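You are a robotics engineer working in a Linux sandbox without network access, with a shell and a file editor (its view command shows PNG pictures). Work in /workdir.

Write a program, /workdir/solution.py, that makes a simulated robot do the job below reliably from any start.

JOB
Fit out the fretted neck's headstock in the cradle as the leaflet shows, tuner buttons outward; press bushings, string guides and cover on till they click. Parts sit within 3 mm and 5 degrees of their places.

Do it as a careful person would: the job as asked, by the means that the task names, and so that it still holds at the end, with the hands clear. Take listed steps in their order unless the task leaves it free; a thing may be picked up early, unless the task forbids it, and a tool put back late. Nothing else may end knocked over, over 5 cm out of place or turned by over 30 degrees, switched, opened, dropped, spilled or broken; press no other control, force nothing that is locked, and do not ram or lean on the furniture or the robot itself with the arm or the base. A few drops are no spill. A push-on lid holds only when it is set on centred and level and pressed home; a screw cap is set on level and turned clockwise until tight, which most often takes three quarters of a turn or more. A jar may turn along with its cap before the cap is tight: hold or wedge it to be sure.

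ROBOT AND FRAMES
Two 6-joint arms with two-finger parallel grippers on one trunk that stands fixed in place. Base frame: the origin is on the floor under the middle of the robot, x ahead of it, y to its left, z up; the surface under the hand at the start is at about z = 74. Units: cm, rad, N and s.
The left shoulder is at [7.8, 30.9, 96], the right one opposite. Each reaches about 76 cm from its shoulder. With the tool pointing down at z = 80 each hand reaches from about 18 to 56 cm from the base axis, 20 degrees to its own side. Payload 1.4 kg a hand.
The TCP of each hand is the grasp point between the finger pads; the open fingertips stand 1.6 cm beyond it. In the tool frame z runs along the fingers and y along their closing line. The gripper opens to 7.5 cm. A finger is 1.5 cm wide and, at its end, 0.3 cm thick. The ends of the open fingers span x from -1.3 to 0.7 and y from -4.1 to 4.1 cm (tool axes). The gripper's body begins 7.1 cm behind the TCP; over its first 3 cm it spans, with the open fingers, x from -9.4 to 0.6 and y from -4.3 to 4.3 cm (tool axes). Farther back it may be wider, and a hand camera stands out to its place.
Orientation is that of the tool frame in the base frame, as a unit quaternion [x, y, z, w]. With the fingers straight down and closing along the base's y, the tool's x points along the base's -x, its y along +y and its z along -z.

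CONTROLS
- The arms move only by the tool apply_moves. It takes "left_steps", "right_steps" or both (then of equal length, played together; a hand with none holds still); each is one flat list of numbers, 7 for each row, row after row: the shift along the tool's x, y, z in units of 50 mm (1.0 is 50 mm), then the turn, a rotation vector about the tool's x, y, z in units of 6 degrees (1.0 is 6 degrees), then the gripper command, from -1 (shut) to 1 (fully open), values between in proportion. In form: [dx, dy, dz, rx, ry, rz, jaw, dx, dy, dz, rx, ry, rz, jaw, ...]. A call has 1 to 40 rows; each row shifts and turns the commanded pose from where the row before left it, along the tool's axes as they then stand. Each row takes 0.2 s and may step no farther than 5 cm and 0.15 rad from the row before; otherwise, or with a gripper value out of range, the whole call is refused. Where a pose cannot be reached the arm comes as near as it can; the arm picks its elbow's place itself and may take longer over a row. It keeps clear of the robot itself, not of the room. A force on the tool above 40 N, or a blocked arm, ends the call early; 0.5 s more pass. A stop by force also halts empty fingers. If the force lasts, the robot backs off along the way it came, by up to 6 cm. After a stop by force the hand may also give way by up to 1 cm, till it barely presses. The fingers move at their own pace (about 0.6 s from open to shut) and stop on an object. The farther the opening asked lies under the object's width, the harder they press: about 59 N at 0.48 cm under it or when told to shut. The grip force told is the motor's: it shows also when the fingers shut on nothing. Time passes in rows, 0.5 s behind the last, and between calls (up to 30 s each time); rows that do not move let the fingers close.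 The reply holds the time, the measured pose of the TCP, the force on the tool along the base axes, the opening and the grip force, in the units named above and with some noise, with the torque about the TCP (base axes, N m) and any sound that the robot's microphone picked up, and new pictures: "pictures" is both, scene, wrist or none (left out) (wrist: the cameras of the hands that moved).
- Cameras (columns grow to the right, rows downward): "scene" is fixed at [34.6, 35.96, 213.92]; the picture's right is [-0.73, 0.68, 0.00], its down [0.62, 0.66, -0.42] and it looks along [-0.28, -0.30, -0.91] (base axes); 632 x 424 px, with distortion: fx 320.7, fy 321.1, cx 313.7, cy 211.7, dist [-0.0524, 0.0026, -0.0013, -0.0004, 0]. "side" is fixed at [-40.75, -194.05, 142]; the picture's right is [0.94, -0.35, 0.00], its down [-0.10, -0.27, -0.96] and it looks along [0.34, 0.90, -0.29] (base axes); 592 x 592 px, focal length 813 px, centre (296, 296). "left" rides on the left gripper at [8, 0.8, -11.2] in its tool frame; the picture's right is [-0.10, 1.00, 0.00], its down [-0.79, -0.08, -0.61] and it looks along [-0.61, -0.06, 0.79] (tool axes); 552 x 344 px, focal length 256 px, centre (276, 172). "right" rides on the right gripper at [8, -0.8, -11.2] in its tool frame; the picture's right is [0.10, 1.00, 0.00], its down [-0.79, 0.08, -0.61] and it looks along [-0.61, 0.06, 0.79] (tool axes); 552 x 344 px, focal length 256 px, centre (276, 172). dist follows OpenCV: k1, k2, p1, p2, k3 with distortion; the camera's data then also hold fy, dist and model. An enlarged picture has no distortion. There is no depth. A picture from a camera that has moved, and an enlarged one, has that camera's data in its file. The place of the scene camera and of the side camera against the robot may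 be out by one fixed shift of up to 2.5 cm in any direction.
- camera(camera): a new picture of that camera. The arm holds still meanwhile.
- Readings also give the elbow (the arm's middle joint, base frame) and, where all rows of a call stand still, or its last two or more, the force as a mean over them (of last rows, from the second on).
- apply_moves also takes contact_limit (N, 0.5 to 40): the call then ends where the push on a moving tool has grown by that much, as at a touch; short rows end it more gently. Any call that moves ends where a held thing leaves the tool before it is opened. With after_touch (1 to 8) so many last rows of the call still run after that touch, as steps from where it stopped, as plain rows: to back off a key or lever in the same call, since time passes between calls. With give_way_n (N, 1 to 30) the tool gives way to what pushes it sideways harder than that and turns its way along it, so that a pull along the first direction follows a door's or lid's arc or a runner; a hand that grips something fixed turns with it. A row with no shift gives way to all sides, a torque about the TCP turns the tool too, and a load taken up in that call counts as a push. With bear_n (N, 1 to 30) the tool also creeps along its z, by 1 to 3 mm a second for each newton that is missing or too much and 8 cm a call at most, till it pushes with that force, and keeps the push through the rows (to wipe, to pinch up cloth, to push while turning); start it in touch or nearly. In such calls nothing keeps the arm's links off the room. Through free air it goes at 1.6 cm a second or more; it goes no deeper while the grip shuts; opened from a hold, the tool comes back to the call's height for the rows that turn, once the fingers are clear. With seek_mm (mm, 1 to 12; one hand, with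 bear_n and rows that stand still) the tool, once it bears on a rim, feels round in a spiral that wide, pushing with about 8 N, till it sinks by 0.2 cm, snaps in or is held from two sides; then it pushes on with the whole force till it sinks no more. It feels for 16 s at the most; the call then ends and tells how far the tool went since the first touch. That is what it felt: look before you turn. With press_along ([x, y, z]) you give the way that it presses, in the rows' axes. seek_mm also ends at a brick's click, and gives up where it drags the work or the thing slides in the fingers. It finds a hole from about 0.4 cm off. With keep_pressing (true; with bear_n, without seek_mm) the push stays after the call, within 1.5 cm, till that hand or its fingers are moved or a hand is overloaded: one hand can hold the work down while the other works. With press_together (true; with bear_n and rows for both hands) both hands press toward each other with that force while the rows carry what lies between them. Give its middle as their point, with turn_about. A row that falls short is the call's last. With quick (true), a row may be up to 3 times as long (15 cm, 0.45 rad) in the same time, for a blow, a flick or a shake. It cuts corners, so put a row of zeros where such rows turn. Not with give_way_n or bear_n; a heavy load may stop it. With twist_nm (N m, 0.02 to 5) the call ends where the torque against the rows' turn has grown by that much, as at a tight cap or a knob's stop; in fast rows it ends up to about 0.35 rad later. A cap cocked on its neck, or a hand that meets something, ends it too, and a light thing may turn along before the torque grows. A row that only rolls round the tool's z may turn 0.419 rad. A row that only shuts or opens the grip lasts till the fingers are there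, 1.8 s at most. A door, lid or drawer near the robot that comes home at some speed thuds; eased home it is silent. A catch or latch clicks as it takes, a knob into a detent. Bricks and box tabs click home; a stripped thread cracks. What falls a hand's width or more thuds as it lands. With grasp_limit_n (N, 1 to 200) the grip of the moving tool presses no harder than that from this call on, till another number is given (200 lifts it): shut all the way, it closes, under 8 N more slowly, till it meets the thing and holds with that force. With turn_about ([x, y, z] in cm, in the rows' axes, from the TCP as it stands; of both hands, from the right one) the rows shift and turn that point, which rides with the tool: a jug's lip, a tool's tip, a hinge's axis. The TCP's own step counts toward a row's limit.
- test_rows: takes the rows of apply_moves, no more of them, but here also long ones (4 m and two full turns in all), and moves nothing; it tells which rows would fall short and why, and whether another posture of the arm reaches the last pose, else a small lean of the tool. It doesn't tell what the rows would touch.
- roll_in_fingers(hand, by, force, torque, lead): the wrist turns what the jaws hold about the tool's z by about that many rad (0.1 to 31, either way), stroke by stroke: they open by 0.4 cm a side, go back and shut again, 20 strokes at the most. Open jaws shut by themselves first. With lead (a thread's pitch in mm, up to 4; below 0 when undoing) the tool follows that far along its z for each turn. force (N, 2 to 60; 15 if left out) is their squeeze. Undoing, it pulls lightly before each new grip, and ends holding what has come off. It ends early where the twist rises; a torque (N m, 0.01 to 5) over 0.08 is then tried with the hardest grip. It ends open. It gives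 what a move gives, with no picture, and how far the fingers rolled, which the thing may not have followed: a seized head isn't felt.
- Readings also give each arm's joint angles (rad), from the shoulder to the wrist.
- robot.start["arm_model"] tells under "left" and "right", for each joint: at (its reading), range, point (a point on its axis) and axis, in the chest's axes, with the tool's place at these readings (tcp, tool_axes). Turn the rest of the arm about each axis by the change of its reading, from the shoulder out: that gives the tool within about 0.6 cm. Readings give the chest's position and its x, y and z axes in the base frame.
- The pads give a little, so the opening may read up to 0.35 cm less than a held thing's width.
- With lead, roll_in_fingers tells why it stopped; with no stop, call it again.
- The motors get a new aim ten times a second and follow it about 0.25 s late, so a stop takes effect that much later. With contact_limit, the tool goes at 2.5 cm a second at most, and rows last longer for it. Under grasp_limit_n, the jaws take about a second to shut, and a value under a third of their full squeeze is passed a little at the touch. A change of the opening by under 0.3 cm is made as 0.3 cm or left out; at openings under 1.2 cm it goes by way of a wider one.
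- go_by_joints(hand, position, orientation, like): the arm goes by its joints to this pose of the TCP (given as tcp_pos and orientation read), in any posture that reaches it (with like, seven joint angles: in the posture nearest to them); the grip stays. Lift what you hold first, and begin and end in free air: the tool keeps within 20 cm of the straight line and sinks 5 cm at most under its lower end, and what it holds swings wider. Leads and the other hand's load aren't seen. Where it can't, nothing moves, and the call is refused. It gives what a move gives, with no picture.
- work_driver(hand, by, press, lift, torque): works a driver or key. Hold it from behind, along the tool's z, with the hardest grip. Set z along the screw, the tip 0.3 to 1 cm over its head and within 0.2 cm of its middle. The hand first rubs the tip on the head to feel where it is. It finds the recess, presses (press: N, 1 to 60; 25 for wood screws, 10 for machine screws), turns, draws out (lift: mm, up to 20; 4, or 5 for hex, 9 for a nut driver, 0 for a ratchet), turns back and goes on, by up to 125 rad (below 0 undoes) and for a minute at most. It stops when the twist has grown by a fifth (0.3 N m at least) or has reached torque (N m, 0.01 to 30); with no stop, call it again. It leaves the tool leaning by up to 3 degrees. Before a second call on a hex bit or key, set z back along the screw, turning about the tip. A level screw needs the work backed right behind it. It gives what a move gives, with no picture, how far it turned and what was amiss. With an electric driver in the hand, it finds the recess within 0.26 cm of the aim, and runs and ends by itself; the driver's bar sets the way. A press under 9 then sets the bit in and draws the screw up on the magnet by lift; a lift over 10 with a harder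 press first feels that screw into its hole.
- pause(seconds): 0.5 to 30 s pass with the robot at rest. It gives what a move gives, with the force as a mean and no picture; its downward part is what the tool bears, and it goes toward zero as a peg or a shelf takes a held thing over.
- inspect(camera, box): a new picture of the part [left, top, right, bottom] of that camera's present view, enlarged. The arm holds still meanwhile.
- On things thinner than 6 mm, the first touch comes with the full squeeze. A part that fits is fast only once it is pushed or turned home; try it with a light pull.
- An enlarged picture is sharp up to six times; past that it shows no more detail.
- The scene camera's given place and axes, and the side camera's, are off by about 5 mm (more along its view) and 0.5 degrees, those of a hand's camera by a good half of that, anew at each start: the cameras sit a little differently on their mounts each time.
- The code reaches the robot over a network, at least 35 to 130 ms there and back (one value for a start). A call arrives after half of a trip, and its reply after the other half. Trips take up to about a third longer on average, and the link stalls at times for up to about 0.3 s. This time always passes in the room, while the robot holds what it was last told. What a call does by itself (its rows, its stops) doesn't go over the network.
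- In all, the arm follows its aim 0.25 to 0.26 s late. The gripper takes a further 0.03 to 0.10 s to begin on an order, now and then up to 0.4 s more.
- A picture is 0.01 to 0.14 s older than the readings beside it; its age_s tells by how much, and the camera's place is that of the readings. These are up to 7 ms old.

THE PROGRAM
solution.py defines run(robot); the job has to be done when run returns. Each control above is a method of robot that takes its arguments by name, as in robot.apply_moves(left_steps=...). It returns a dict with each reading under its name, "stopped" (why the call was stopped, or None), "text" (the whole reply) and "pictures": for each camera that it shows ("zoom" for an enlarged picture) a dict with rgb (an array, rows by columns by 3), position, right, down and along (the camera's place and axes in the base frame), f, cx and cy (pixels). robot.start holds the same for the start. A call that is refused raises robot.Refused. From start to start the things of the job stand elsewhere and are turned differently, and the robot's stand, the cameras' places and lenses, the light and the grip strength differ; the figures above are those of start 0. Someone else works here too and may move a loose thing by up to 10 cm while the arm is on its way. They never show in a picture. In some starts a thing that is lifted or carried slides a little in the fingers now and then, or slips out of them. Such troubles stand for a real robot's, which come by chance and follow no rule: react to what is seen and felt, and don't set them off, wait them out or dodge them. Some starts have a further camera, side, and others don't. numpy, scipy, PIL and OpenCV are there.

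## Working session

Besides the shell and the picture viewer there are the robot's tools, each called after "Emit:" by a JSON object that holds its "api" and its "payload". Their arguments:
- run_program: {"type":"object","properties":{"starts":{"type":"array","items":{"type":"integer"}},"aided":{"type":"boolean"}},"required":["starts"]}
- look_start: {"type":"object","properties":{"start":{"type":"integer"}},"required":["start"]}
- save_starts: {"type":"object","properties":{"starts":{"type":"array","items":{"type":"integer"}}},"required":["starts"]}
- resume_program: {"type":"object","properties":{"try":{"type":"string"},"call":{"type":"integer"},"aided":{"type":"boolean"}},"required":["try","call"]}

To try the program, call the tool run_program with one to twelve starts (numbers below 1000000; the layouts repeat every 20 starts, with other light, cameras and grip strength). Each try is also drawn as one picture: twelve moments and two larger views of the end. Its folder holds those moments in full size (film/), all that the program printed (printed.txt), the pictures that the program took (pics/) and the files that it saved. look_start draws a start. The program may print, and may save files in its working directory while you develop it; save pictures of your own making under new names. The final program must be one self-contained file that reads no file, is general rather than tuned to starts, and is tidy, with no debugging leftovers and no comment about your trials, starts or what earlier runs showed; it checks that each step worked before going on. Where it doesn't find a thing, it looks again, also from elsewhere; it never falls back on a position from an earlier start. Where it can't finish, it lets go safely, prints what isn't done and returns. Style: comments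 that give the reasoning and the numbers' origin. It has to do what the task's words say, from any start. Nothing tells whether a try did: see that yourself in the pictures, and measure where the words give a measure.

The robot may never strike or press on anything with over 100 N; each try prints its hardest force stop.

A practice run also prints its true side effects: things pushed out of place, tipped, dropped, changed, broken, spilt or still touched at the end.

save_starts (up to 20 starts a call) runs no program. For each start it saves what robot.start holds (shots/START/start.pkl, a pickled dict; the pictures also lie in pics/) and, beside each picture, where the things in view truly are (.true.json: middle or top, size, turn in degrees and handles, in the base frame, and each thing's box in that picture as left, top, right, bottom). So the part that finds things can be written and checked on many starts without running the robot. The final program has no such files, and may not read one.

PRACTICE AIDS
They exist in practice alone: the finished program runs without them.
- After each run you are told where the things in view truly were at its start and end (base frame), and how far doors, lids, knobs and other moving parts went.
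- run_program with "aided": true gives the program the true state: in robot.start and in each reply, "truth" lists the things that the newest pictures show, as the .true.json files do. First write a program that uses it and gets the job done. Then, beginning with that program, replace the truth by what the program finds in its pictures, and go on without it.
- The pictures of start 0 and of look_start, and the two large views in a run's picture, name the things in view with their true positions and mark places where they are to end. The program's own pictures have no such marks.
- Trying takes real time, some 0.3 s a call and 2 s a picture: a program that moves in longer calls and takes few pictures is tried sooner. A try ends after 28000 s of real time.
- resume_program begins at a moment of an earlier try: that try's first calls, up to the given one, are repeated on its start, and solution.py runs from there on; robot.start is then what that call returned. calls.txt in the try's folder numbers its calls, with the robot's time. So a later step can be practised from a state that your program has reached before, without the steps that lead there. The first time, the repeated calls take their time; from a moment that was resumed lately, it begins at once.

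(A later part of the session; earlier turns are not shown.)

Emit:
{"api": "run_program", "payload": {"starts": [134,152,146,147,154,140,1001,1002,1003,1004,1008,1009], "aided": true}}

```text
start 134: the program ran to its end; ended at 1775 s after 1426 calls; force stops 0; side effects: none; picture: runs/026_start134/film.png
truly, at the start (base frame, cm): fretted neck middle [38.7, -21.7, 75.3], turned -89.0 degrees; machine head middle [30.7, 38.0, 75.9], turned 118.0 degrees; machine head middle [37.4, 40.7, 75.9], turned -17.0 degrees; machine head middle [38.8, 16.8, 75.9], turned 11.0 degrees; machine head middle [37.5, 33.9, 75.9], turned -63.0 degrees; machine head middle [42.4, 26.6, 75.9], turned 89.0 degrees; machine head middle [34.2, 26.7, 75.9], turned 4.0 degrees; slotted bone nut middle [40.8, 21.8, 74.6], turned 114.0 degrees; tuner bushing middle [33.6, 16.5, 74.6], turned -152.0 degrees; tuner bushing middle [58.6, 42.0, 74.6], turned -95.0 degrees; tuner bushing middle [42.5, 33.6, 74.6], turned 128.0 degrees; tuner bushing middle [42.0, 41.1, 74.6], turned 28.0 degrees; tuner bushing middle [47.8, 24.6, 74.6], turned -40.0 degrees; tuner bushing middle [33.1, 42.4, 74.6], turned 27.0 degrees; string guide middle [46.5, 40.0, 74.6], turned 96.0 degrees; string guide middle [30.2, 31.0, 74.6], turned -64.0 degrees
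truly, at the end (base frame, cm): fretted neck middle [52.9, -12.5, 78.4], turned -90.0 degrees; machine head middle [49.3, 11.8, 77.9], turned 89.0 degrees; machine head middle [56.5, 11.8, 77.9], turned -91.0 degrees; machine head middle [49.3, 8.0, 77.9], turned 90.0 degrees; machine head middle [56.5, 15.6, 77.9], turned -90.0 degrees; machine head middle [49.3, 15.6, 77.9], turned 90.0 degrees; machine head middle [56.5, 8.0, 77.9], turned -90.0 degrees; slotted bone nut middle [52.9, 2.5, 79.6], turned 90.0 degrees; tuner bushing middle [50.5, 15.6, 78.3], turned -154.0 degrees; tuner bushing middle [55.3, 8.0, 78.3], turned -142.0 degrees; tuner bushing middle [50.5, 8.0, 78.3], turned 96.0 degrees; tuner bushing middle [55.3, 11.8, 78.3], turned 9.0 degrees; tuner bushing middle [55.3, 15.6, 78.3], turned 36.0 degrees; tuner bushing middle [50.5, 11.8, 78.3], turned -34.0 degrees; string guide middle [51.7, 9.9, 78.6], turned -162.0 degrees; string guide middle [54.1, 9.9, 78.6], turned 150.0 degrees
All parts are fitted.
1426 474

start 152: the program ran to its end; ended at 2094 s after 1607 calls; force stops 0; side effects: none; picture: runs/026_start152/film.png
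truly, at the start (base frame, cm): fretted neck middle [35.8, -41.0, 75.3], turned -91.0 degrees; machine head middle [40.9, 0.9, 75.9], turned 55.0 degrees; machine head middle [34.2, -2.8, 75.9], turned 97.0 degrees; machine head middle [36.3, 13.7, 75.9], turned 177.0 degrees; machine head middle [32.4, 21.5, 75.9], turned -97.0 degrees; machine head middle [41.4, 17.3, 75.9], turned -119.0 degrees; machine head middle [36.5, 7.9, 75.9], turned -100.0 degrees; slotted bone nut middle [36.9, 28.2, 74.6], turned 139.0 degrees; tuner bushing middle [42.1, 27.5, 74.6], turned -139.0 degrees; tuner bushing middle [49.2, 25.3, 74.6], turned -69.0 degrees; tuner bushing middle [54.4, 25.1, 74.6], turned 164.0 degrees; tuner bushing middle [52.3, 9.1, 74.6], turned 64.0 degrees; tuner bushing middle [58.1, 26.0, 74.6], turned 6.0 degrees; tuner bushing middle [41.4, 12.4, 74.6], turned 37.0 degrees; string guide middle [40.0, -4.6, 74.6], turned 43.0 degrees; string guide middle [39.6, 24.0, 74.6], turned -166.0 degrees
truly, at the end (base frame, cm): fretted neck middle [52.9, -27.5, 78.4], turned -90.0 degrees; machine head middle [49.3, -3.3, 77.9], turned 90.0 degrees; machine head middle [49.3, -7.0, 77.9], turned 90.0 degrees; machine head middle [49.3, 0.5, 77.9], turned 90.0 degrees; machine head middle [56.5, 0.5, 77.9], turned -90.0 degrees; machine head middle [56.5, -3.3, 77.9], turned -90.0 degrees; machine head middle [56.5, -7.1, 77.9], turned -90.0 degrees; slotted bone nut middle [52.9, -12.6, 79.6], turned -89.0 degrees; tuner bushing middle [50.5, 0.5, 78.3], turned -169.0 degrees; tuner bushing middle [55.3, -3.3, 78.3], turned -86.0 degrees; tuner bushing middle [50.5, -3.3, 78.3], turned 126.0 degrees; tuner bushing middle [55.3, -7.1, 78.3], turned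 113.0 degrees; tuner bushing middle [55.3, 0.5, 78.3], turned -12.0 degrees; tuner bushing middle [50.5, -7.1, 78.3], turned 22.0 degrees; string guide middle [51.7, -5.2, 78.6], turned 137.0 degrees; string guide middle [54.1, -5.2, 78.6], turned 105.0 degrees
Setback: the bushing is not where it was
Setback: the fingers did not get round the string guide
Setback: the cover is not where it was
All parts are fitted.
1607 516

start 146: the program ran to its end; ended at 1818 s after 1473 calls; force stops 0; side effects: none; picture: runs/026_start146/film.png
truly, at the start (base frame, cm): fretted neck middle [31.9, -40.8, 75.3], turned -85.0 degrees; machine head middle [33.1, 18.3, 75.9], turned -153.0 degrees; machine head middle [26.6, 12.2, 75.9], turned 179.0 degrees; machine head middle [27.1, 6.4, 75.9], turned -69.0 degrees; machine head middle [32.8, -0.2, 75.9], turned 69.0 degrees; machine head middle [43.7, 24.8, 75.9], turned -84.0 degrees; machine head middle [34.5, 6.8, 75.9], turned -87.0 degrees; slotted bone nut middle [40.1, 15.3, 76.0], turned -136.0 degrees; tuner bushing middle [51.8, 27.9, 74.6], turned 131.0 degrees; tuner bushing middle [24.9, 25.8, 74.6], turned 115.0 degrees; tuner bushing middle [43.3, 28.6, 74.6], turned -76.0 degrees; tuner bushing middle [46.1, 10.4, 76.0], turned 46.0 degrees; tuner bushing middle [26.5, 21.1, 74.6], turned 33.0 degrees; tuner bushing middle [55.6, 23.4, 74.6], turned 35.0 degrees; string guide middle [50.2, 22.8, 74.6], turned -167.0 degrees; string guide middle [38.7, 22.9, 74.6], turned -172.0 degrees
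truly, at the end (base frame, cm): fretted neck middle [47.9, -27.6, 78.4], turned -90.0 degrees; machine head middle [51.5, 0.5, 77.9], turned -90.0 degrees; machine head middle [44.3, -3.3, 77.9], turned 90.0 degrees; machine head middle [51.5, -7.1, 77.9], turned -91.0 degrees; machine head middle [44.3, -7.0, 77.9], turned 89.0 degrees; machine head middle [44.3, 0.6, 77.9], turned 89.0 degrees; machine head middle [51.5, -3.3, 77.9], turned -90.0 degrees; slotted bone nut middle [47.8, -12.6, 79.6], turned -89.0 degrees; tuner bushing middle [45.5, -3.3, 78.3], turned 58.0 degrees; tuner bushing middle [50.3, 0.5, 78.3], turned 163.0 degrees; tuner bushing middle [45.5, -7.1, 78.3], turned -137.0 degrees; tuner bushing middle [45.5, 0.5, 78.3], turned 56.0 degrees; tuner bushing middle [50.3, -7.1, 78.3], turned -12.0 degrees; tuner bushing middle [50.3, -3.3, 78.3], turned -1.0 degrees; string guide middle [49.1, -5.2, 78.6], turned 169.0 degrees; string guide middle [46.7, -5.2, 78.6], turned 141.0 degrees
Setback: the cover cannot be set down as it is held
All parts are fitted.
1473 490

start 147: the program ran to its end; ended at 1973 s after 1604 calls; force stops 0; side effects: none; picture: runs/026_start147/film.png
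truly, at the start (base frame, cm): fretted neck middle [27.8, -42.4, 75.3], turned -94.0 degrees; machine head middle [26.7, 11.5, 75.9], turned 160.0 degrees; machine head middle [29.7, 4.4, 75.9], turned 80.0 degrees; machine head middle [25.9, 18.3, 75.9], turned -86.0 degrees; machine head middle [21.7, 3.6, 75.9], turned 89.0 degrees; machine head middle [46.3, 21.2, 75.9], turned -85.0 degrees; machine head middle [32.5, 9.4, 75.9], turned 87.0 degrees; slotted bone nut middle [49.4, 7.2, 76.0], turned -124.0 degrees; tuner bushing middle [25.1, -5.1, 74.6], turned -4.0 degrees; tuner bushing middle [33.3, 14.0, 74.6], turned -77.0 degrees; tuner bushing middle [30.7, -6.8, 74.6], turned -177.0 degrees; tuner bushing middle [35.2, 23.7, 74.6], turned 71.0 degrees; tuner bushing middle [29.8, -2.5, 74.6], turned 172.0 degrees; string guide middle [40.5, 21.9, 74.6], turned 17.0 degrees; string guide middle [45.6, 3.8, 74.6], turned 162.0 degrees; truss rod cover middle [42.9, 12.8, 76.1], turned 77.0 degrees
truly, at the end (base frame, cm): fretted neck middle [42.9, -32.5, 78.4], turned -90.0 degrees; machine head middle [39.3, -12.0, 77.9], turned 90.0 degrees; machine head middle [39.3, -4.4, 77.9], turned 90.0 degrees; machine head middle [46.5, -4.4, 77.9], turned -90.0 degrees; machine head middle [39.3, -8.2, 77.9], turned 90.0 degrees; machine head middle [46.5, -8.2, 77.9], turned -90.0 degrees; machine head middle [46.5, -12.0, 77.9], turned -90.0 degrees; slotted bone nut middle [42.9, -17.5, 79.6], turned -89.0 degrees; tuner bushing middle [45.3, -12.0, 78.3], turned -51.0 degrees; tuner bushing middle [40.5, -8.2, 78.3], turned -92.0 degrees; tuner bushing middle [40.5, -4.4, 78.3], turned -176.0 degrees; tuner bushing middle [45.3, -4.4, 78.3],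 turned 24.0 degrees; tuner bushing middle [45.3, -8.2, 78.3], turned -15.0 degrees; tuner bushing middle [40.5, -12.0, 78.3], turned 129.0 degrees; string guide middle [41.7, -10.1, 78.6], turned 166.0 degrees; string guide middle [44.1, -10.1, 78.6], turned -170.0 degrees
Setback: the machine head is not where it was
Setback: the fingers did not get round the nut
All parts are fitted.
1604 530

start 154: the program ran to its end; ended at 1671 s after 1390 calls; force stops 0; side effects: none; picture: runs/026_start154/film.png
truly, at the start (base frame, cm): fretted neck middle [38.7, -21.7, 75.3], turned -89.0 degrees; machine head middle [30.7, 38.0, 75.9], turned 118.0 degrees; machine head middle [37.4, 40.7, 75.9], turned -17.0 degrees; machine head middle [38.8, 16.8, 75.9], turned 11.0 degrees; machine head middle [37.5, 33.9, 75.9], turned -63.0 degrees; machine head middle [42.4, 26.6, 75.9], turned 89.0 degrees; machine head middle [34.2, 26.7, 75.9], turned 4.0 degrees; slotted bone nut middle [40.8, 21.8, 74.6], turned 114.0 degrees; tuner bushing middle [33.6, 16.5, 74.6], turned -152.0 degrees; tuner bushing middle [58.6, 42.0, 74.6], turned -95.0 degrees; tuner bushing middle [42.5, 33.6, 74.6], turned 128.0 degrees; tuner bushing middle [42.0, 41.1, 74.6], turned 28.0 degrees; tuner bushing middle [47.8, 24.6, 74.6], turned -40.0 degrees; tuner bushing middle [33.1, 42.4, 74.6], turned 27.0 degrees; string guide middle [46.5, 40.0, 74.6], turned 96.0 degrees; string guide middle [30.2, 31.0, 74.6], turned -64.0 degrees
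truly, at the end (base frame, cm): fretted neck middle [52.8, -12.5, 78.4], turned -90.0 degrees; machine head middle [49.3, 15.5, 77.9], turned 89.0 degrees; machine head middle [56.5, 11.7, 77.9], turned -91.0 degrees; machine head middle [49.3, 8.0, 77.9], turned 89.0 degrees; machine head middle [56.5, 15.6, 77.9], turned -90.0 degrees; machine head middle [49.2, 11.8, 77.9], turned 90.0 degrees; machine head middle [56.5, 7.9, 77.9], turned -90.0 degrees; slotted bone nut middle [52.8, 2.4, 79.6], turned 90.0 degrees; tuner bushing middle [50.4, 11.7, 78.3], turned -166.0 degrees; tuner bushing middle [55.2, 7.9, 78.3], turned -144.0 degrees; tuner bushing middle [55.2, 11.7, 78.3], turned 99.0 degrees; tuner bushing middle [50.4, 15.5, 78.3], turned -5.0 degrees; tuner bushing middle [55.2, 15.5, 78.3], turned 39.0 degrees; tuner bushing middle [50.4, 7.9, 78.3], turned -34.0 degrees; string guide middle [54.0, 9.8, 78.6], turned 118.0 degrees; string guide middle [51.6, 9.8, 78.6], turned 134.0 degrees
All parts are fitted.
1390 472

start 140: the program ran to its end; ended at 2127 s after 1786 calls; force stops 0; side effects: none; picture: runs/026_start140/film.png
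truly, at the start (base frame, cm): fretted neck middle [33.9, -36.1, 75.3], turned -88.0 degrees; machine head middle [33.2, 12.6, 75.9], turned 84.0 degrees; machine head middle [23.9, -0.7, 75.9], turned -11.0 degrees; machine head middle [28.1, 2.1, 75.9], turned 6.0 degrees; machine head middle [28.9, 7.5, 75.9], turned 118.0 degrees; machine head middle [38.9, 12.7, 75.9], turned 175.0 degrees; machine head middle [37.0, 7.5, 75.9], turned -92.0 degrees; slotted bone nut middle [27.6, 16.6, 74.6], turned -170.0 degrees; tuner bushing middle [53.2, 13.9, 76.0], turned 82.0 degrees; tuner bushing middle [33.0, 18.6, 74.6], turned -13.0 degrees; tuner bushing middle [30.5, 26.6, 74.6], turned 153.0 degrees; tuner bushing middle [47.9, 18.3, 76.0], turned -47.0 degrees; tuner bushing middle [35.8, -0.4, 74.6], turned -67.0 degrees; tuner bushing middle [38.4, 23.0, 74.6], turned 98.0 degrees; string guide middle [24.0, -15.7, 74.6], turned 45.0 degrees; string guide middle [50.2, 10.1, 74.5], turned -145.0 degrees
truly, at the end (base frame, cm): fretted neck middle [47.8, -27.5, 78.4], turned -90.0 degrees; machine head middle [44.3, 0.6, 77.9], turned 90.0 degrees; machine head middle [51.5, -3.3, 77.9], turned -91.0 degrees; machine head middle [44.3, -3.2, 77.9], turned 90.0 degrees; machine head middle [44.3, -7.0, 77.9], turned 89.0 degrees; machine head middle [51.5, 0.6, 77.9], turned -90.0 degrees; machine head middle [51.5, -7.1, 77.9], turned -91.0 degrees; slotted bone nut middle [47.8, -12.5, 79.6], turned 90.0 degrees; tuner bushing middle [45.5, -3.2, 78.3], turned 53.0 degrees; tuner bushing middle [50.3, -3.2, 78.3], turned -38.0 degrees; tuner bushing middle [50.3, -7.0, 78.3], turned 79.0 degrees; tuner bushing middle [45.5, 0.6, 78.3], turned -51.0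 degrees; tuner bushing middle [45.5, -7.0, 78.3], turned -82.0 degrees; tuner bushing middle [50.3, 0.6, 78.3], turned 69.0 degrees; string guide middle [49.1, -5.1, 78.6], turned -168.0 degrees; string guide middle [46.7, -5.1, 78.6], turned 165.0 degrees
Setback: the cover is not where it was
Setback: the fingers did not get round the nut
All parts are fitted.
1786 557

start 1001: the program ran to its end; ended at 1763 s after 1253 calls; force stops 0; side effects: none; picture: runs/026_start1001/film.png
truly, at the start (base frame, cm): fretted neck middle [44.5, -25.0, 75.3], turned -89.0 degrees; machine head middle [39.0, 12.1, 75.9], turned -12.0 degrees; machine head middle [56.6, 35.7, 75.9], turned 48.0 degrees; machine head middle [36.0, -2.6, 75.9], turned -26.0 degrees; machine head middle [65.0, 35.6, 75.9], turned 130.0 degrees; machine head middle [43.5, 24.7, 75.9], turned 116.0 degrees; machine head middle [45.7, 31.4, 75.9], turned 167.0 degrees; slotted bone nut middle [61.3, 23.8, 76.0], turned -144.0 degrees; tuner bushing middle [37.4, 27.5, 74.6], turned -29.0 degrees; tuner bushing middle [40.8, 17.4, 74.6], turned -146.0 degrees; tuner bushing middle [46.4, 37.1, 74.6], turned -39.0 degrees; tuner bushing middle [57.6, 22.4, 76.0], turned -169.0 degrees; tuner bushing middle [34.9, 15.4, 74.6], turned -48.0 degrees; tuner bushing middle [44.5, 16.8, 74.6], turned -145.0 degrees; string guide middle [38.4, 21.2, 74.6], turned 159.0 degrees; string guide middle [35.8, 3.8, 74.6], turned -150.0 degrees
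truly, at the end (base frame, cm): fretted neck middle [44.5, -25.0, 75.3], turned -89.0 degrees; machine head middle [61.4, 10.6, 77.9], turned -91.0 degrees; machine head middle [54.2, 6.8, 77.9], turned 91.0 degrees; machine head middle [61.3, 3.0, 77.9], turned -90.0 degrees; machine head middle [54.2, 2.9, 77.9], turned 95.0 degrees; machine head middle [54.2, 10.7, 77.9], turned 89.0 degrees; machine head middle [61.4, 6.8, 77.9], turned -90.0 degrees; slotted bone nut middle [61.3, 23.8, 76.0], turned -144.0 degrees; tuner bushing middle [40.8, 17.4, 74.6], turned -146.0 degrees; tuner bushing middle [57.6, 22.4, 76.0], turned -169.0 degrees; tuner bushing middle [34.9, 15.4, 74.6], turned -48.0 degrees; tuner bushing middle [44.5, 16.8, 74.6], turned -145.0 degrees; string guide middle [38.4, 21.2, 74.6], turned 159.0 degrees; string guide middle [35.8, 3.8, 74.6], turned -150.0 degrees; truss rod cover middle [49.3, 7.8, 74.6], turned 61.0 degrees; neck cradle middle [57.8, -18.0, 76.2], turned -90.0 degrees
Setback: the held thing left the tool
Setback: the held thing left the tool
Setback: the held thing left the tool
Setback: something holds the left arm back
Setback: something holds the left arm back
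Setback: something holds the left arm back
Setback: something holds the left arm back
Setback: something holds the left arm back
Setback: something holds the left arm back
Setback: something holds the left arm back
Setback: something holds the left arm back
Setback: something holds the left arm back
Setback: the held thing left the tool
Setback: the machine head is not where it was
Setback: the machine head is not where it was
Setback: the machine head is not where it was
Setback: the held thing left the tool
Setback: the neck is not where it was
Setback: the neck is not where it was
Setback: the neck is not where it was
Setback: the neck is not where it was
Setback: the neck is not where it was
Setback: the neck is not where it was
stopped by limit Counter({'bushing': 6, 'string guide': 2, 'neck': 1, 'cover': 1, 'nut': 1})
1253 435

start 1002: the program ran to its end; ended at 1647 s after 1306 calls; force stops 0; side effects: none; picture: runs/026_start1002/film.png
truly, at the start (base frame, cm): fretted neck middle [39.0, -32.3, 75.3], turned -89.0 degrees; machine head middle [55.5, 31.0, 75.9], turned -21.0 degrees; machine head middle [38.3, 26.1, 75.9], turned -65.0 degrees; machine head middle [40.3, 13.4, 75.9], turned -89.0 degrees; machine head middle [45.9, 21.3, 75.9], turned 134.0 degrees; machine head middle [39.5, 17.6, 75.9], turned 77.0 degrees; machine head middle [45.0, 7.5, 75.9], turned 52.0 degrees; slotted bone nut middle [50.5, 31.7, 74.6], turned -154.0 degrees; tuner bushing middle [33.7, 16.4, 74.6], turned -119.0 degrees; tuner bushing middle [65.5, 29.7, 74.6], turned 37.0 degrees; tuner bushing middle [45.2, 12.7, 74.6], turned 90.0 degrees; tuner bushing middle [53.3, 27.0, 74.6], turned 20.0 degrees; string guide middle [60.7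, 30.7, 74.6], turned 118.0 degrees; string guide middle [35.2, 21.7, 74.6], turned 147.0 degrees; truss rod cover middle [36.3, 6.6, 74.6], turned 48.0 degrees; neck cradle middle [57.8, -23.0, 76.2], turned -90.0 degrees
truly, at the end (base frame, cm): fretted neck middle [57.8, -22.5, 78.4], turned -90.0 degrees; machine head middle [61.5, -2.1, 77.9], turned -90.0 degrees; machine head middle [61.5, 1.7, 77.9], turned -90.0 degrees; machine head middle [61.5, 5.5, 77.9], turned -90.0 degrees; machine head middle [54.3, 5.6, 77.9], turned 90.0 degrees; machine head middle [54.3, -2.1, 77.9], turned 90.0 degrees; machine head middle [54.3, 1.7, 77.9], turned 90.0 degrees; slotted bone nut middle [50.5, 31.7, 74.6], turned -154.0 degrees; tuner bushing middle [55.5, 5.5, 78.3], turned -119.0 degrees; tuner bushing middle [55.5, -2.1, 78.3], turned 141.0 degrees; tuner bushing middle [55.5, 1.7, 78.3], turned -28.0 degrees; tuner bushing middle [60.3, 5.5, 78.3], turned 5.0 degrees; tuner bushing middle [53.0, 3.4, 77.0], turned 77.0 degrees; tuner bushing middle [60.3, -2.1, 78.3], turned -35.0 degrees; string guide middle [60.7, 30.7, 74.6], turned 118.0 degrees; string guide middle [35.2, 21.7, 74.6], turned 147.0 degrees
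Setback: the held thing left the tool
Setback: no grasp for a bushing
Setback: no grasp for a bushing
Setback: no grasp for a bushing
Setback: no grasp for a bushing
Setback: no grasp for a bushing
Setback: no grasp for a bushing
Setback: no grasp for a bushing
Setback: no grasp for a bushing
Setback: no grasp for a bushing
Setback: no grasp for a bushing
Setback: no grasp for a bushing
Setback: no grasp for a bushing
Setback: no grasp for a bushing
Setback: no grasp for a bushing
Setback: no grasp for a bushing
Setback: no grasp for a bushing
Setback: no grasp for a bushing
Setback: no grasp for a bushing
Setback: no grasp for a bushing
Setback: no grasp for a bushing
Setback: no grasp for a bushing
Setback: no grasp for a bushing
stopped by limit Counter({'string guide': 2, 'bushing': 1, 'cover': 1, 'nut': 1})
1306 415

start 1003: the program ran to its end; ended at 2407 s after 1946 calls; force stops 0; side effects: none; picture: runs/026_start1003/film.png
truly, at the start (base frame, cm): fretted neck middle [37.0, -34.5, 75.3], turned -90.0 degrees; machine head middle [38.5, 17.7, 75.9], turned 66.0 degrees; machine head middle [42.4, 25.8, 75.9], turned -34.0 degrees; machine head middle [40.6, 0.2, 75.9], turned 92.0 degrees; machine head middle [38.9, 11.4, 75.9], turned 117.0 degrees; machine head middle [28.7, 3.7, 75.9], turned 173.0 degrees; machine head middle [34.8, 6.7, 75.9], turned 86.0 degrees; slotted bone nut middle [55.0, 14.4, 76.0], turned 6.0 degrees; tuner bushing middle [58.5, 23.5, 74.6], turned -115.0 degrees; tuner bushing middle [29.6, 26.5, 74.6], turned 173.0 degrees; tuner bushing middle [34.1, 0.7, 74.6], turned 164.0 degrees; tuner bushing middle [43.5, -5.9, 74.6], turned 27.0 degrees; tuner bushing middle [31.0, 23.1, 74.6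], turned 84.0 degrees; tuner bushing middle [50.6, 11.7, 76.0], turned -117.0 degrees; string guide middle [50.8, 24.9, 74.6], turned 147.0 degrees; string guide middle [42.9, 5.1, 74.6], turned 65.0 degrees
truly, at the end (base frame, cm): fretted neck middle [52.9, -27.4, 78.4], turned -90.0 degrees; machine head middle [56.5, -7.0, 77.9], turned -90.0 degrees; machine head middle [56.5, 0.6, 77.9], turned -90.0 degrees; machine head middle [49.3, -3.1, 77.9], turned 90.0 degrees; machine head middle [49.3, 0.7, 77.9], turned 90.0 degrees; machine head middle [56.5, -3.2, 77.9], turned -90.0 degrees; machine head middle [49.3, -6.9, 77.9], turned 90.0 degrees; slotted bone nut middle [52.9, -12.4, 79.6], turned -90.0 degrees; tuner bushing middle [55.3, 0.7, 78.3], turned -142.0 degrees; tuner bushing middle [55.3, -3.1, 78.3], turned 96.0 degrees; tuner bushing middle [50.5, -3.1, 78.3], turned 142.0 degrees; tuner bushing middle [50.5, -6.9, 78.3], turned 11.0 degrees; tuner bushing middle [55.3, -6.9, 78.3], turned 54.0 degrees; tuner bushing middle [50.5, 0.7, 78.3], turned -132.0 degrees; string guide middle [54.1, -5.0, 78.6], turned -165.0 degrees; string guide middle [51.7, -5.0, 78.6], turned 92.0 degrees
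Setback: the held thing left the tool
Setback: the held thing left the tool
Setback: the held thing left the tool
Setback: the nut is not where it was
Setback: the nut is not where it was
Setback: the fingers did not get round the nut
Setback: the nut is not where it was
All parts are fitted.
1946 601

start 1004: the program ran to its end; ended at 3050 s after 2317 calls; force stops 0; side effects: none; picture: runs/026_start1004/film.png
truly, at the start (base frame, cm): fretted neck middle [43.0, -30.9, 75.3], turned -89.0 degrees; machine head middle [41.3, 23.2, 75.9], turned -118.0 degrees; machine head middle [41.9, 17.1, 75.9], turned 80.0 degrees; machine head middle [46.9, 24.6, 75.9], turned -15.0 degrees; machine head middle [45.4, 32.0, 75.9], turned 156.0 degrees; machine head middle [43.5, 10.3, 75.9], turned -119.0 degrees; machine head middle [36.6, 12.3, 75.9], turned 98.0 degrees; slotted bone nut middle [37.9, 29.9, 74.6], turned -116.0 degrees; tuner bushing middle [49.8, 29.6, 74.6], turned -167.0 degrees; tuner bushing middle [43.1, 5.6, 74.6], turned 91.0 degrees; tuner bushing middle [58.4, 33.7, 74.6], turned -63.0 degrees; tuner bushing middle [50.7, 16.3, 74.6], turned 51.0 degrees; string guide middle [54.5, 30.2, 74.6], turned -10.0 degrees; string guide middle [62.1, 14.0, 74.6], turned -19.0 degrees; truss rod cover middle [34.5, -2.9, 74.6], turned -145.0 degrees; neck cradle middle [57.8, -23.0, 76.2], turned -90.0 degrees
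truly, at the end (base frame, cm): fretted neck middle [57.8, -22.5, 78.4], turned -90.0 degrees; machine head middle [61.5, 1.8, 77.9], turned -90.0 degrees; machine head middle [61.5, -2.0, 77.9], turned -90.0 degrees; machine head middle [54.3, 1.8, 77.9], turned 90.0 degrees; machine head middle [54.3, 5.6, 77.9], turned 90.0 degrees; machine head middle [61.5, 5.6, 77.9], turned -90.0 degrees; machine head middle [54.3, -2.0, 77.9], turned 90.0 degrees; slotted bone nut middle [57.9, -7.5, 79.6], turned -90.0 degrees; tuner bushing middle [55.5, 1.8, 78.3], turned -157.0 degrees; tuner bushing middle [60.3, 1.8, 78.3], turned 38.0 degrees; tuner bushing middle [55.5, -2.0, 78.3], turned 92.0 degrees; tuner bushing middle [55.5, 5.6, 78.3], turned -50.0 degrees; tuner bushing middle [60.3, 5.6, 78.3], turned -141.0 degrees; tuner bushing middle [60.3, -2.0, 78.3], turned -127.0 degrees; string guide middle [56.7, -0.1, 78.6], turned 99.0 degrees; string guide middle [59.1, -0.1, 78.6], turned -164.0 degrees
Setback: the held thing left the tool
Setback: the machine head is not where it was
Setback: the machine head cannot be set down as it is held
Setback: the held thing left the tool
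Setback: the bushing is not where it was
Setback: the bushing is not where it was
Setback: the bushing is not where it was
Setback: the bushing is not where it was
Setback: the bushing is not where it was
Setback: the bushing is not where it was
Setback: the bushing is not where it was
Setback: the bushing is not where it was
Setback: the bushing is not where it was
Setback: the bushing is not where it was
Setback: the bushing is not where it was
Setback: the bushing is not where it was
Setback: the bushing is not where it was
Setback: no clear way for the left arm
Setback: the bushing is not where it was
Setback: the held thing left the tool
All parts are fitted.
2317 714

start 1008: the program ran to its end; ended at 1754 s after 1477 calls; force stops 0; side effects: none; picture: runs/026_start1008/film.png
truly, at the start (base frame, cm): fretted neck middle [33.6, -29.9, 75.3], turned -88.0 degrees; machine head middle [27.1, 20.7, 75.9], turned 49.0 degrees; machine head middle [24.3, -2.6, 75.9], turned -34.0 degrees; machine head middle [33.6, 14.9, 75.9], turned 95.0 degrees; machine head middle [38.3, 22.8, 75.9], turned -176.0 degrees; machine head middle [26.2, 11.5, 75.9], turned -70.0 degrees; machine head middle [23.5, 27.5, 75.9], turned 167.0 degrees; slotted bone nut middle [46.1, 30.5, 74.6], turned -63.0 degrees; tuner bushing middle [37.8, 8.4, 74.6], turned 16.0 degrees; tuner bushing middle [43.7, 20.9, 76.0], turned 146.0 degrees; tuner bushing middle [41.5, 30.5, 74.6], turned -3.0 degrees; tuner bushing middle [38.7, 14.7, 74.6], turned -117.0 degrees; tuner bushing middle [51.1, 30.5, 74.6], turned -22.0 degrees; tuner bushing middle [29.5, 30.5, 74.6], turned 133.0 degrees; string guide middle [33.5, 7.3, 74.6], turned 140.0 degrees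; string guide middle [32.1, 23.2, 74.6], turned 16.0 degrees
truly, at the end (base frame, cm): fretted neck middle [47.8, -22.5, 78.4], turned -90.0 degrees; machine head middle [44.2, 1.8, 77.9], turned 90.0 degrees; machine head middle [44.1, -2.0, 77.9], turned 90.0 degrees; machine head middle [44.2, 5.6, 77.9], turned 89.0 degrees; machine head middle [51.4, 1.8, 77.9], turned -90.0 degrees; machine head middle [51.4, -2.0, 77.9], turned -90.0 degrees; machine head middle [51.4, 5.6, 77.9], turned -89.0 degrees; slotted bone nut middle [47.8, -7.6, 79.6], turned -91.0 degrees; tuner bushing middle [50.2, 5.5, 78.3], turned 55.0 degrees; tuner bushing middle [50.2, 1.7, 78.3], turned 145.0 degrees; tuner bushing middle [45.4, 5.6, 78.3], turned -9.0 degrees; tuner bushing middle [45.4, -2.0, 78.3], turned -99.0 degrees; tuner bushing middle [45.4, 1.8, 78.3], turned -68.0 degrees; tuner bushing middle [50.2, -2.1, 78.3], turned 169.0 degrees; string guide middle [49.0, -0.2, 78.6], turned 147.0 degrees; string guide middle [46.6, -0.1, 78.6], turned -150.0 degrees
Setback: the held thing left the tool
All parts are fitted.
1477 506

start 1009: the program ran to its end; ended at 2455 s after 1790 calls; force stops 0; side effects: none; picture: runs/026_start1009/film.png
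truly, at the start (base frame, cm): fretted neck middle [34.2, -29.5, 75.3], turned -88.0 degrees; machine head middle [30.0, 23.7, 75.9], turned -106.0 degrees; machine head middle [27.4, 14.0, 75.9], turned 97.0 degrees; machine head middle [39.9, 35.2, 75.9], turned -170.0 degrees; machine head middle [31.4, 35.9, 75.9], turned -117.0 degrees; machine head middle [35.2, 11.0, 75.9], turned -141.0 degrees; machine head middle [53.6, 36.2, 75.9], turned 176.0 degrees; slotted bone nut middle [24.4, 23.0, 74.6], turned -29.0 degrees; tuner bushing middle [25.4, -2.7, 74.6], turned 57.0 degrees; tuner bushing middle [48.9, 22.8, 76.0], turned 124.0 degrees; tuner bushing middle [38.5, 6.0, 74.6], turned 140.0 degrees; tuner bushing middle [30.8, 28.5, 74.6], turned -94.0 degrees; tuner bushing middle [38.4, 29.0, 74.6], turned 2.0 degrees; tuner bushing middle [55.0, 24.4, 76.0], turned -117.0 degrees; string guide middle [45.2, 34.2, 74.6], turned 86.0 degrees; string guide middle [32.7, 18.1, 74.6], turned -83.0 degrees
truly, at the end (base frame, cm): fretted neck middle [47.7, -17.5, 78.4], turned -90.0 degrees; machine head middle [51.4, 6.8, 77.9], turned -91.0 degrees; machine head middle [51.4, 3.0, 77.9], turned -90.0 degrees; machine head middle [44.2, 3.0, 77.9], turned 90.0 degrees; machine head middle [44.2, 10.6, 77.9], turned 90.0 degrees; machine head middle [51.5, 10.6, 77.9], turned -90.0 degrees; machine head middle [44.2, 6.8, 77.9], turned 90.0 degrees; slotted bone nut middle [47.8, -2.5, 79.6], turned 90.0 degrees; tuner bushing middle [50.2, 6.8, 78.3], turned 116.0 degrees; tuner bushing middle [45.4, 6.8, 78.3], turned 156.0 degrees; tuner bushing middle [45.4, 3.0, 78.3], turned 123.0 degrees; tuner bushing middle [45.4, 10.6, 78.3], turned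 -79.0 degrees; tuner bushing middle [50.2, 10.6, 78.3], turned -19.0 degrees; tuner bushing middle [50.2, 3.0, 78.3], turned -72.0 degrees; string guide middle [49.0, 4.9, 78.6], turned 135.0 degrees; string guide middle [46.6, 4.9, 78.6], turned 89.0 degrees
Setback: the held thing left the tool
Setback: the held thing left the tool
Setback: the machine head is not where it was
Setback: the held thing left the tool
Setback: the held thing left the tool
Setback: the held thing left the tool
Setback: the string guide is not where it was
All parts are fitted.
1790 568
```

```bash
cd /workdir && cp -r src bak/src_run026 && ls runs | tail -15 && wc -l src/*.py
```

```text
025_start132
025_start134
025_start138
026_start1001
026_start1002
026_start1003
026_start1004
026_start1008
026_start1009
026_start134
026_start140
026_start146
026_start147
026_start152
026_start154
   115 src/1_maths.py
   286 src/2_shapes.py
   251 src/3_vision.py
   396 src/4_arm.py
   453 src/5_scene.py
   157 src/6_evidence.py
   222 src/7_survey.py
   273 src/8_plan.py
   263 src/9a_hands.py
   207 src/9b_job.py
  2623 total
```

```bash
cd /workdir && grep -nE "PLAN|SETBACK|HALT|DROP" runs/026_start1001/log.txt | cut -c1-220 | head -80
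```

```text
98:[c162 p96 cpu51] PLAN machine head [43.5 24.3 74.8] left cost 0.7 hold 0 yaw 0 pitch 20 open 1.6 seat [3.8 2.4 2. ]
125:[c210 p112 cpu53] PLAN machine head [45.5 31.1 74.8] left cost 0.9 hold 0 yaw 45 pitch 25 open 1.6 seat [0.  2.4 2. ]
138:[c228 p117 cpu54] DROP machine head [50.3 14.9 82. ]
141:[c230 p117 cpu54] HALT the held thing left the tool
163:[c255 p130 cpu62] PLAN machine head [56.8 33.9 74.8] left cost 1.2 hold 0 yaw 330 pitch 30 open 1.6 seat [0.  2.4 2. ]
196:[c313 p150 cpu70] PLAN machine head [38.3 10.7 74.8] left cost 1.7 hold 0 yaw 255 pitch 30 open 1.6 seat [-3.8  2.4  2. ]
209:[c334 p155 cpu71] DROP machine head [43.1  8.1 80. ]
212:[c336 p155 cpu71] HALT the held thing left the tool
229:[c364 p165 cpu75] PLAN machine head [42.5  7.3 74.8] left cost 1.8 hold 0 yaw 45 pitch 35 open 1.6 seat [ 3.8 -2.4  2. ]
256:[c406 p181 cpu79] PLAN machine head [65.3 34.4 74.8] left cost 2.1 hold 0 yaw 345 pitch 35 open 1.6 seat [-3.8  2.4  2. ]
285:[c461 p198 cpu83] PLAN machine head [34.9 -4.1 74.8] left cost 2.4 hold 0 yaw 30 pitch 30 open 1.6 seat [ 0.  -2.4  2. ]
296:[c478 p202 cpu84] DROP machine head [52.8  2.6 82.1]
299:[c480 p202 cpu84] HALT the held thing left the tool
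317:[c508 p212 cpu89] PLAN machine head [46.1 11.6 74.9] left cost 19.1 hold 0 yaw -55 pitch 45 open 1.1 STOPOVER [38.4 10.1 74.1]
328:[c525 p217 cpu91] SETBACK the machine head is not in the fingers as it was [38.788  9.782 76.71 ]
332:[c532 p217 cpu91] HALT something holds the left arm back
340:[c548 p217 cpu92] HALT something holds the left arm back
347:[c564 p217 cpu92] HALT something holds the left arm back
354:[c576 p217 cpu93] HALT something holds the left arm back
360:[c589 p217 cpu93] HALT something holds the left arm back
367:[c601 p217 cpu93] HALT something holds the left arm back
372:[c609 p217 cpu93] HALT something holds the left arm back
379:[c622 p217 cpu94] HALT something holds the left arm back
386:[c635 p217 cpu94] HALT something holds the left arm back
389:[c640 p217 cpu94] DROP machine head [38.8  3.1 79.9]
392:[c642 p217 cpu94] HALT the held thing left the tool
410:[c662 p223 cpu98] PLAN machine head [41.2  4.3 76.2] left cost 6.8 hold 0 yaw 270 pitch 0 open 1.6 STOPOVER [38.6 10.4 74. ]
427:[c686 p228 cpu99] PLAN machine head [38.9 10.  74.8] left cost 2.7 hold 0 yaw 285 pitch 35 open 1.6 seat [ 0.  -2.4  2. ]
456:[c731 p246 cpu104] PLAN machine head [51.5  4.6 77.3] right cost 2.7 hold -1 yaw 30 pitch 35 open 5.2 STOPOVER [39.1  9.2 75. ]
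464:[c741 p249 cpu105] SETBACK the machine head is not where it was [51.928  4.756 77.319]
483:[c771 p260 cpu110] PLAN machine head [51.6  4.6 77.3] right cost 11.0 hold 0 yaw 83 pitch 40 open 1.6 STOPOVER [ 36.  -18.3  75. ]
491:[c782 p263 cpu112] SETBACK the machine head is not where it was [51.915  4.853 77.256]
515:[c818 p280 cpu122] PLAN machine head [51.8  4.9 77.3] right cost 18.6 hold 0 yaw 83 pitch 45 open 1.6 STOPOVER [ 36.2 -19.6  75. ]
526:[c830 p283 cpu124] SETBACK the machine head is not where it was [52.013  4.966 77.251]
545:[c852 p291 cpu128] PLAN machine head [54.5  2.2 76.6] left cost 1.7 hold 0 yaw 300 pitch 35 open 1.6 seat [-3.8  2.4  2. ]
575:[c901 p309 cpu131] PLAN machine head [51.9  5.  77.4] right cost 17.0 hold 0 yaw 83 pitch 40 open 1.1 STOPOVER [ 36.6 -18.2  75. ]
596:[c941 p315 cpu134] PLAN machine head [ 37.3 -18.4  75. ] right cost 3.3 hold 0 yaw 20 pitch 15 open 1.6 STOPOVER [ 36.9 -10.9  74.9]
613:[c963 p320 cpu135] PLAN machine head [ 37.7 -10.7  74.9] left cost 25.6 hold 0 yaw 220 pitch 30 open 1.6 STOPOVER [ 37.4 -10.4  74.2]
626:[c992 p325 cpu137] DROP machine head [ 37.1 -10.8  76.8]
629:[c994 p325 cpu137] HALT the held thing left the tool
654:[c1023 p341 cpu146] PLAN machine head [ 37.1 -10.9  74.8] left cost 2.9 hold 0 yaw 270 pitch 35 open 1.6 seat [-3.8 -2.4  2. ]
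692:[c1078 p361 cpu152] PLAN neck [ 43.9 -27.5  75.4] right cost 6.3 hold 0 yaw -270 pitch 5 open 5.8 seat [0.  0.  3.1]
694:[c1085 p363 cpu152] SETBACK the neck is not where it was [ 43.924 -27.451  75.388]
717:[c1110 p375 cpu156] PLAN neck [ 44.  -27.5  75.4] right cost 6.5 hold 0 yaw -90 pitch 5 open 5.8 seat [0.  0.  3.1]
719:[c1117 p377 cpu156] SETBACK the neck is not where it was [ 43.991 -27.46   75.391]
741:[c1142 p387 cpu160] PLAN neck [ 44.  -27.4  75.4] right cost 7.5 hold 0 yaw -90 pitch -20 open 5.8 seat [0.  0.  3.1]
743:[c1149 p389 cpu160] SETBACK the neck is not where it was [ 43.961 -27.436  75.393]
766:[c1175 p401 cpu164] PLAN neck [ 44.  -27.4  75.4] right cost 8.2 hold 0 yaw -270 pitch 30 open 5.8 seat [0.  0.  3.1]
768:[c1182 p403 cpu164] SETBACK the neck is not where it was [ 43.955 -27.413  75.394]
791:[c1207 p415 cpu169] PLAN neck [ 43.9 -27.4  75.4] right cost 8.4 hold 0 yaw -270 pitch -10 open 5.8 seat [0.  0.  3.1]
793:[c1214 p417 cpu169] SETBACK the neck is not where it was [ 43.939 -27.395  75.396]
816:[c1239 p429 cpu173] PLAN neck [ 43.9 -27.4  75.4] right cost 9.2 hold 0 yaw -90 pitch 20 open 5.8 seat [0.  0.  3.1]
822:[c1253 p435 cpu174] SETBACK the neck is not where it was [ 44.036 -27.44   75.367]
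```

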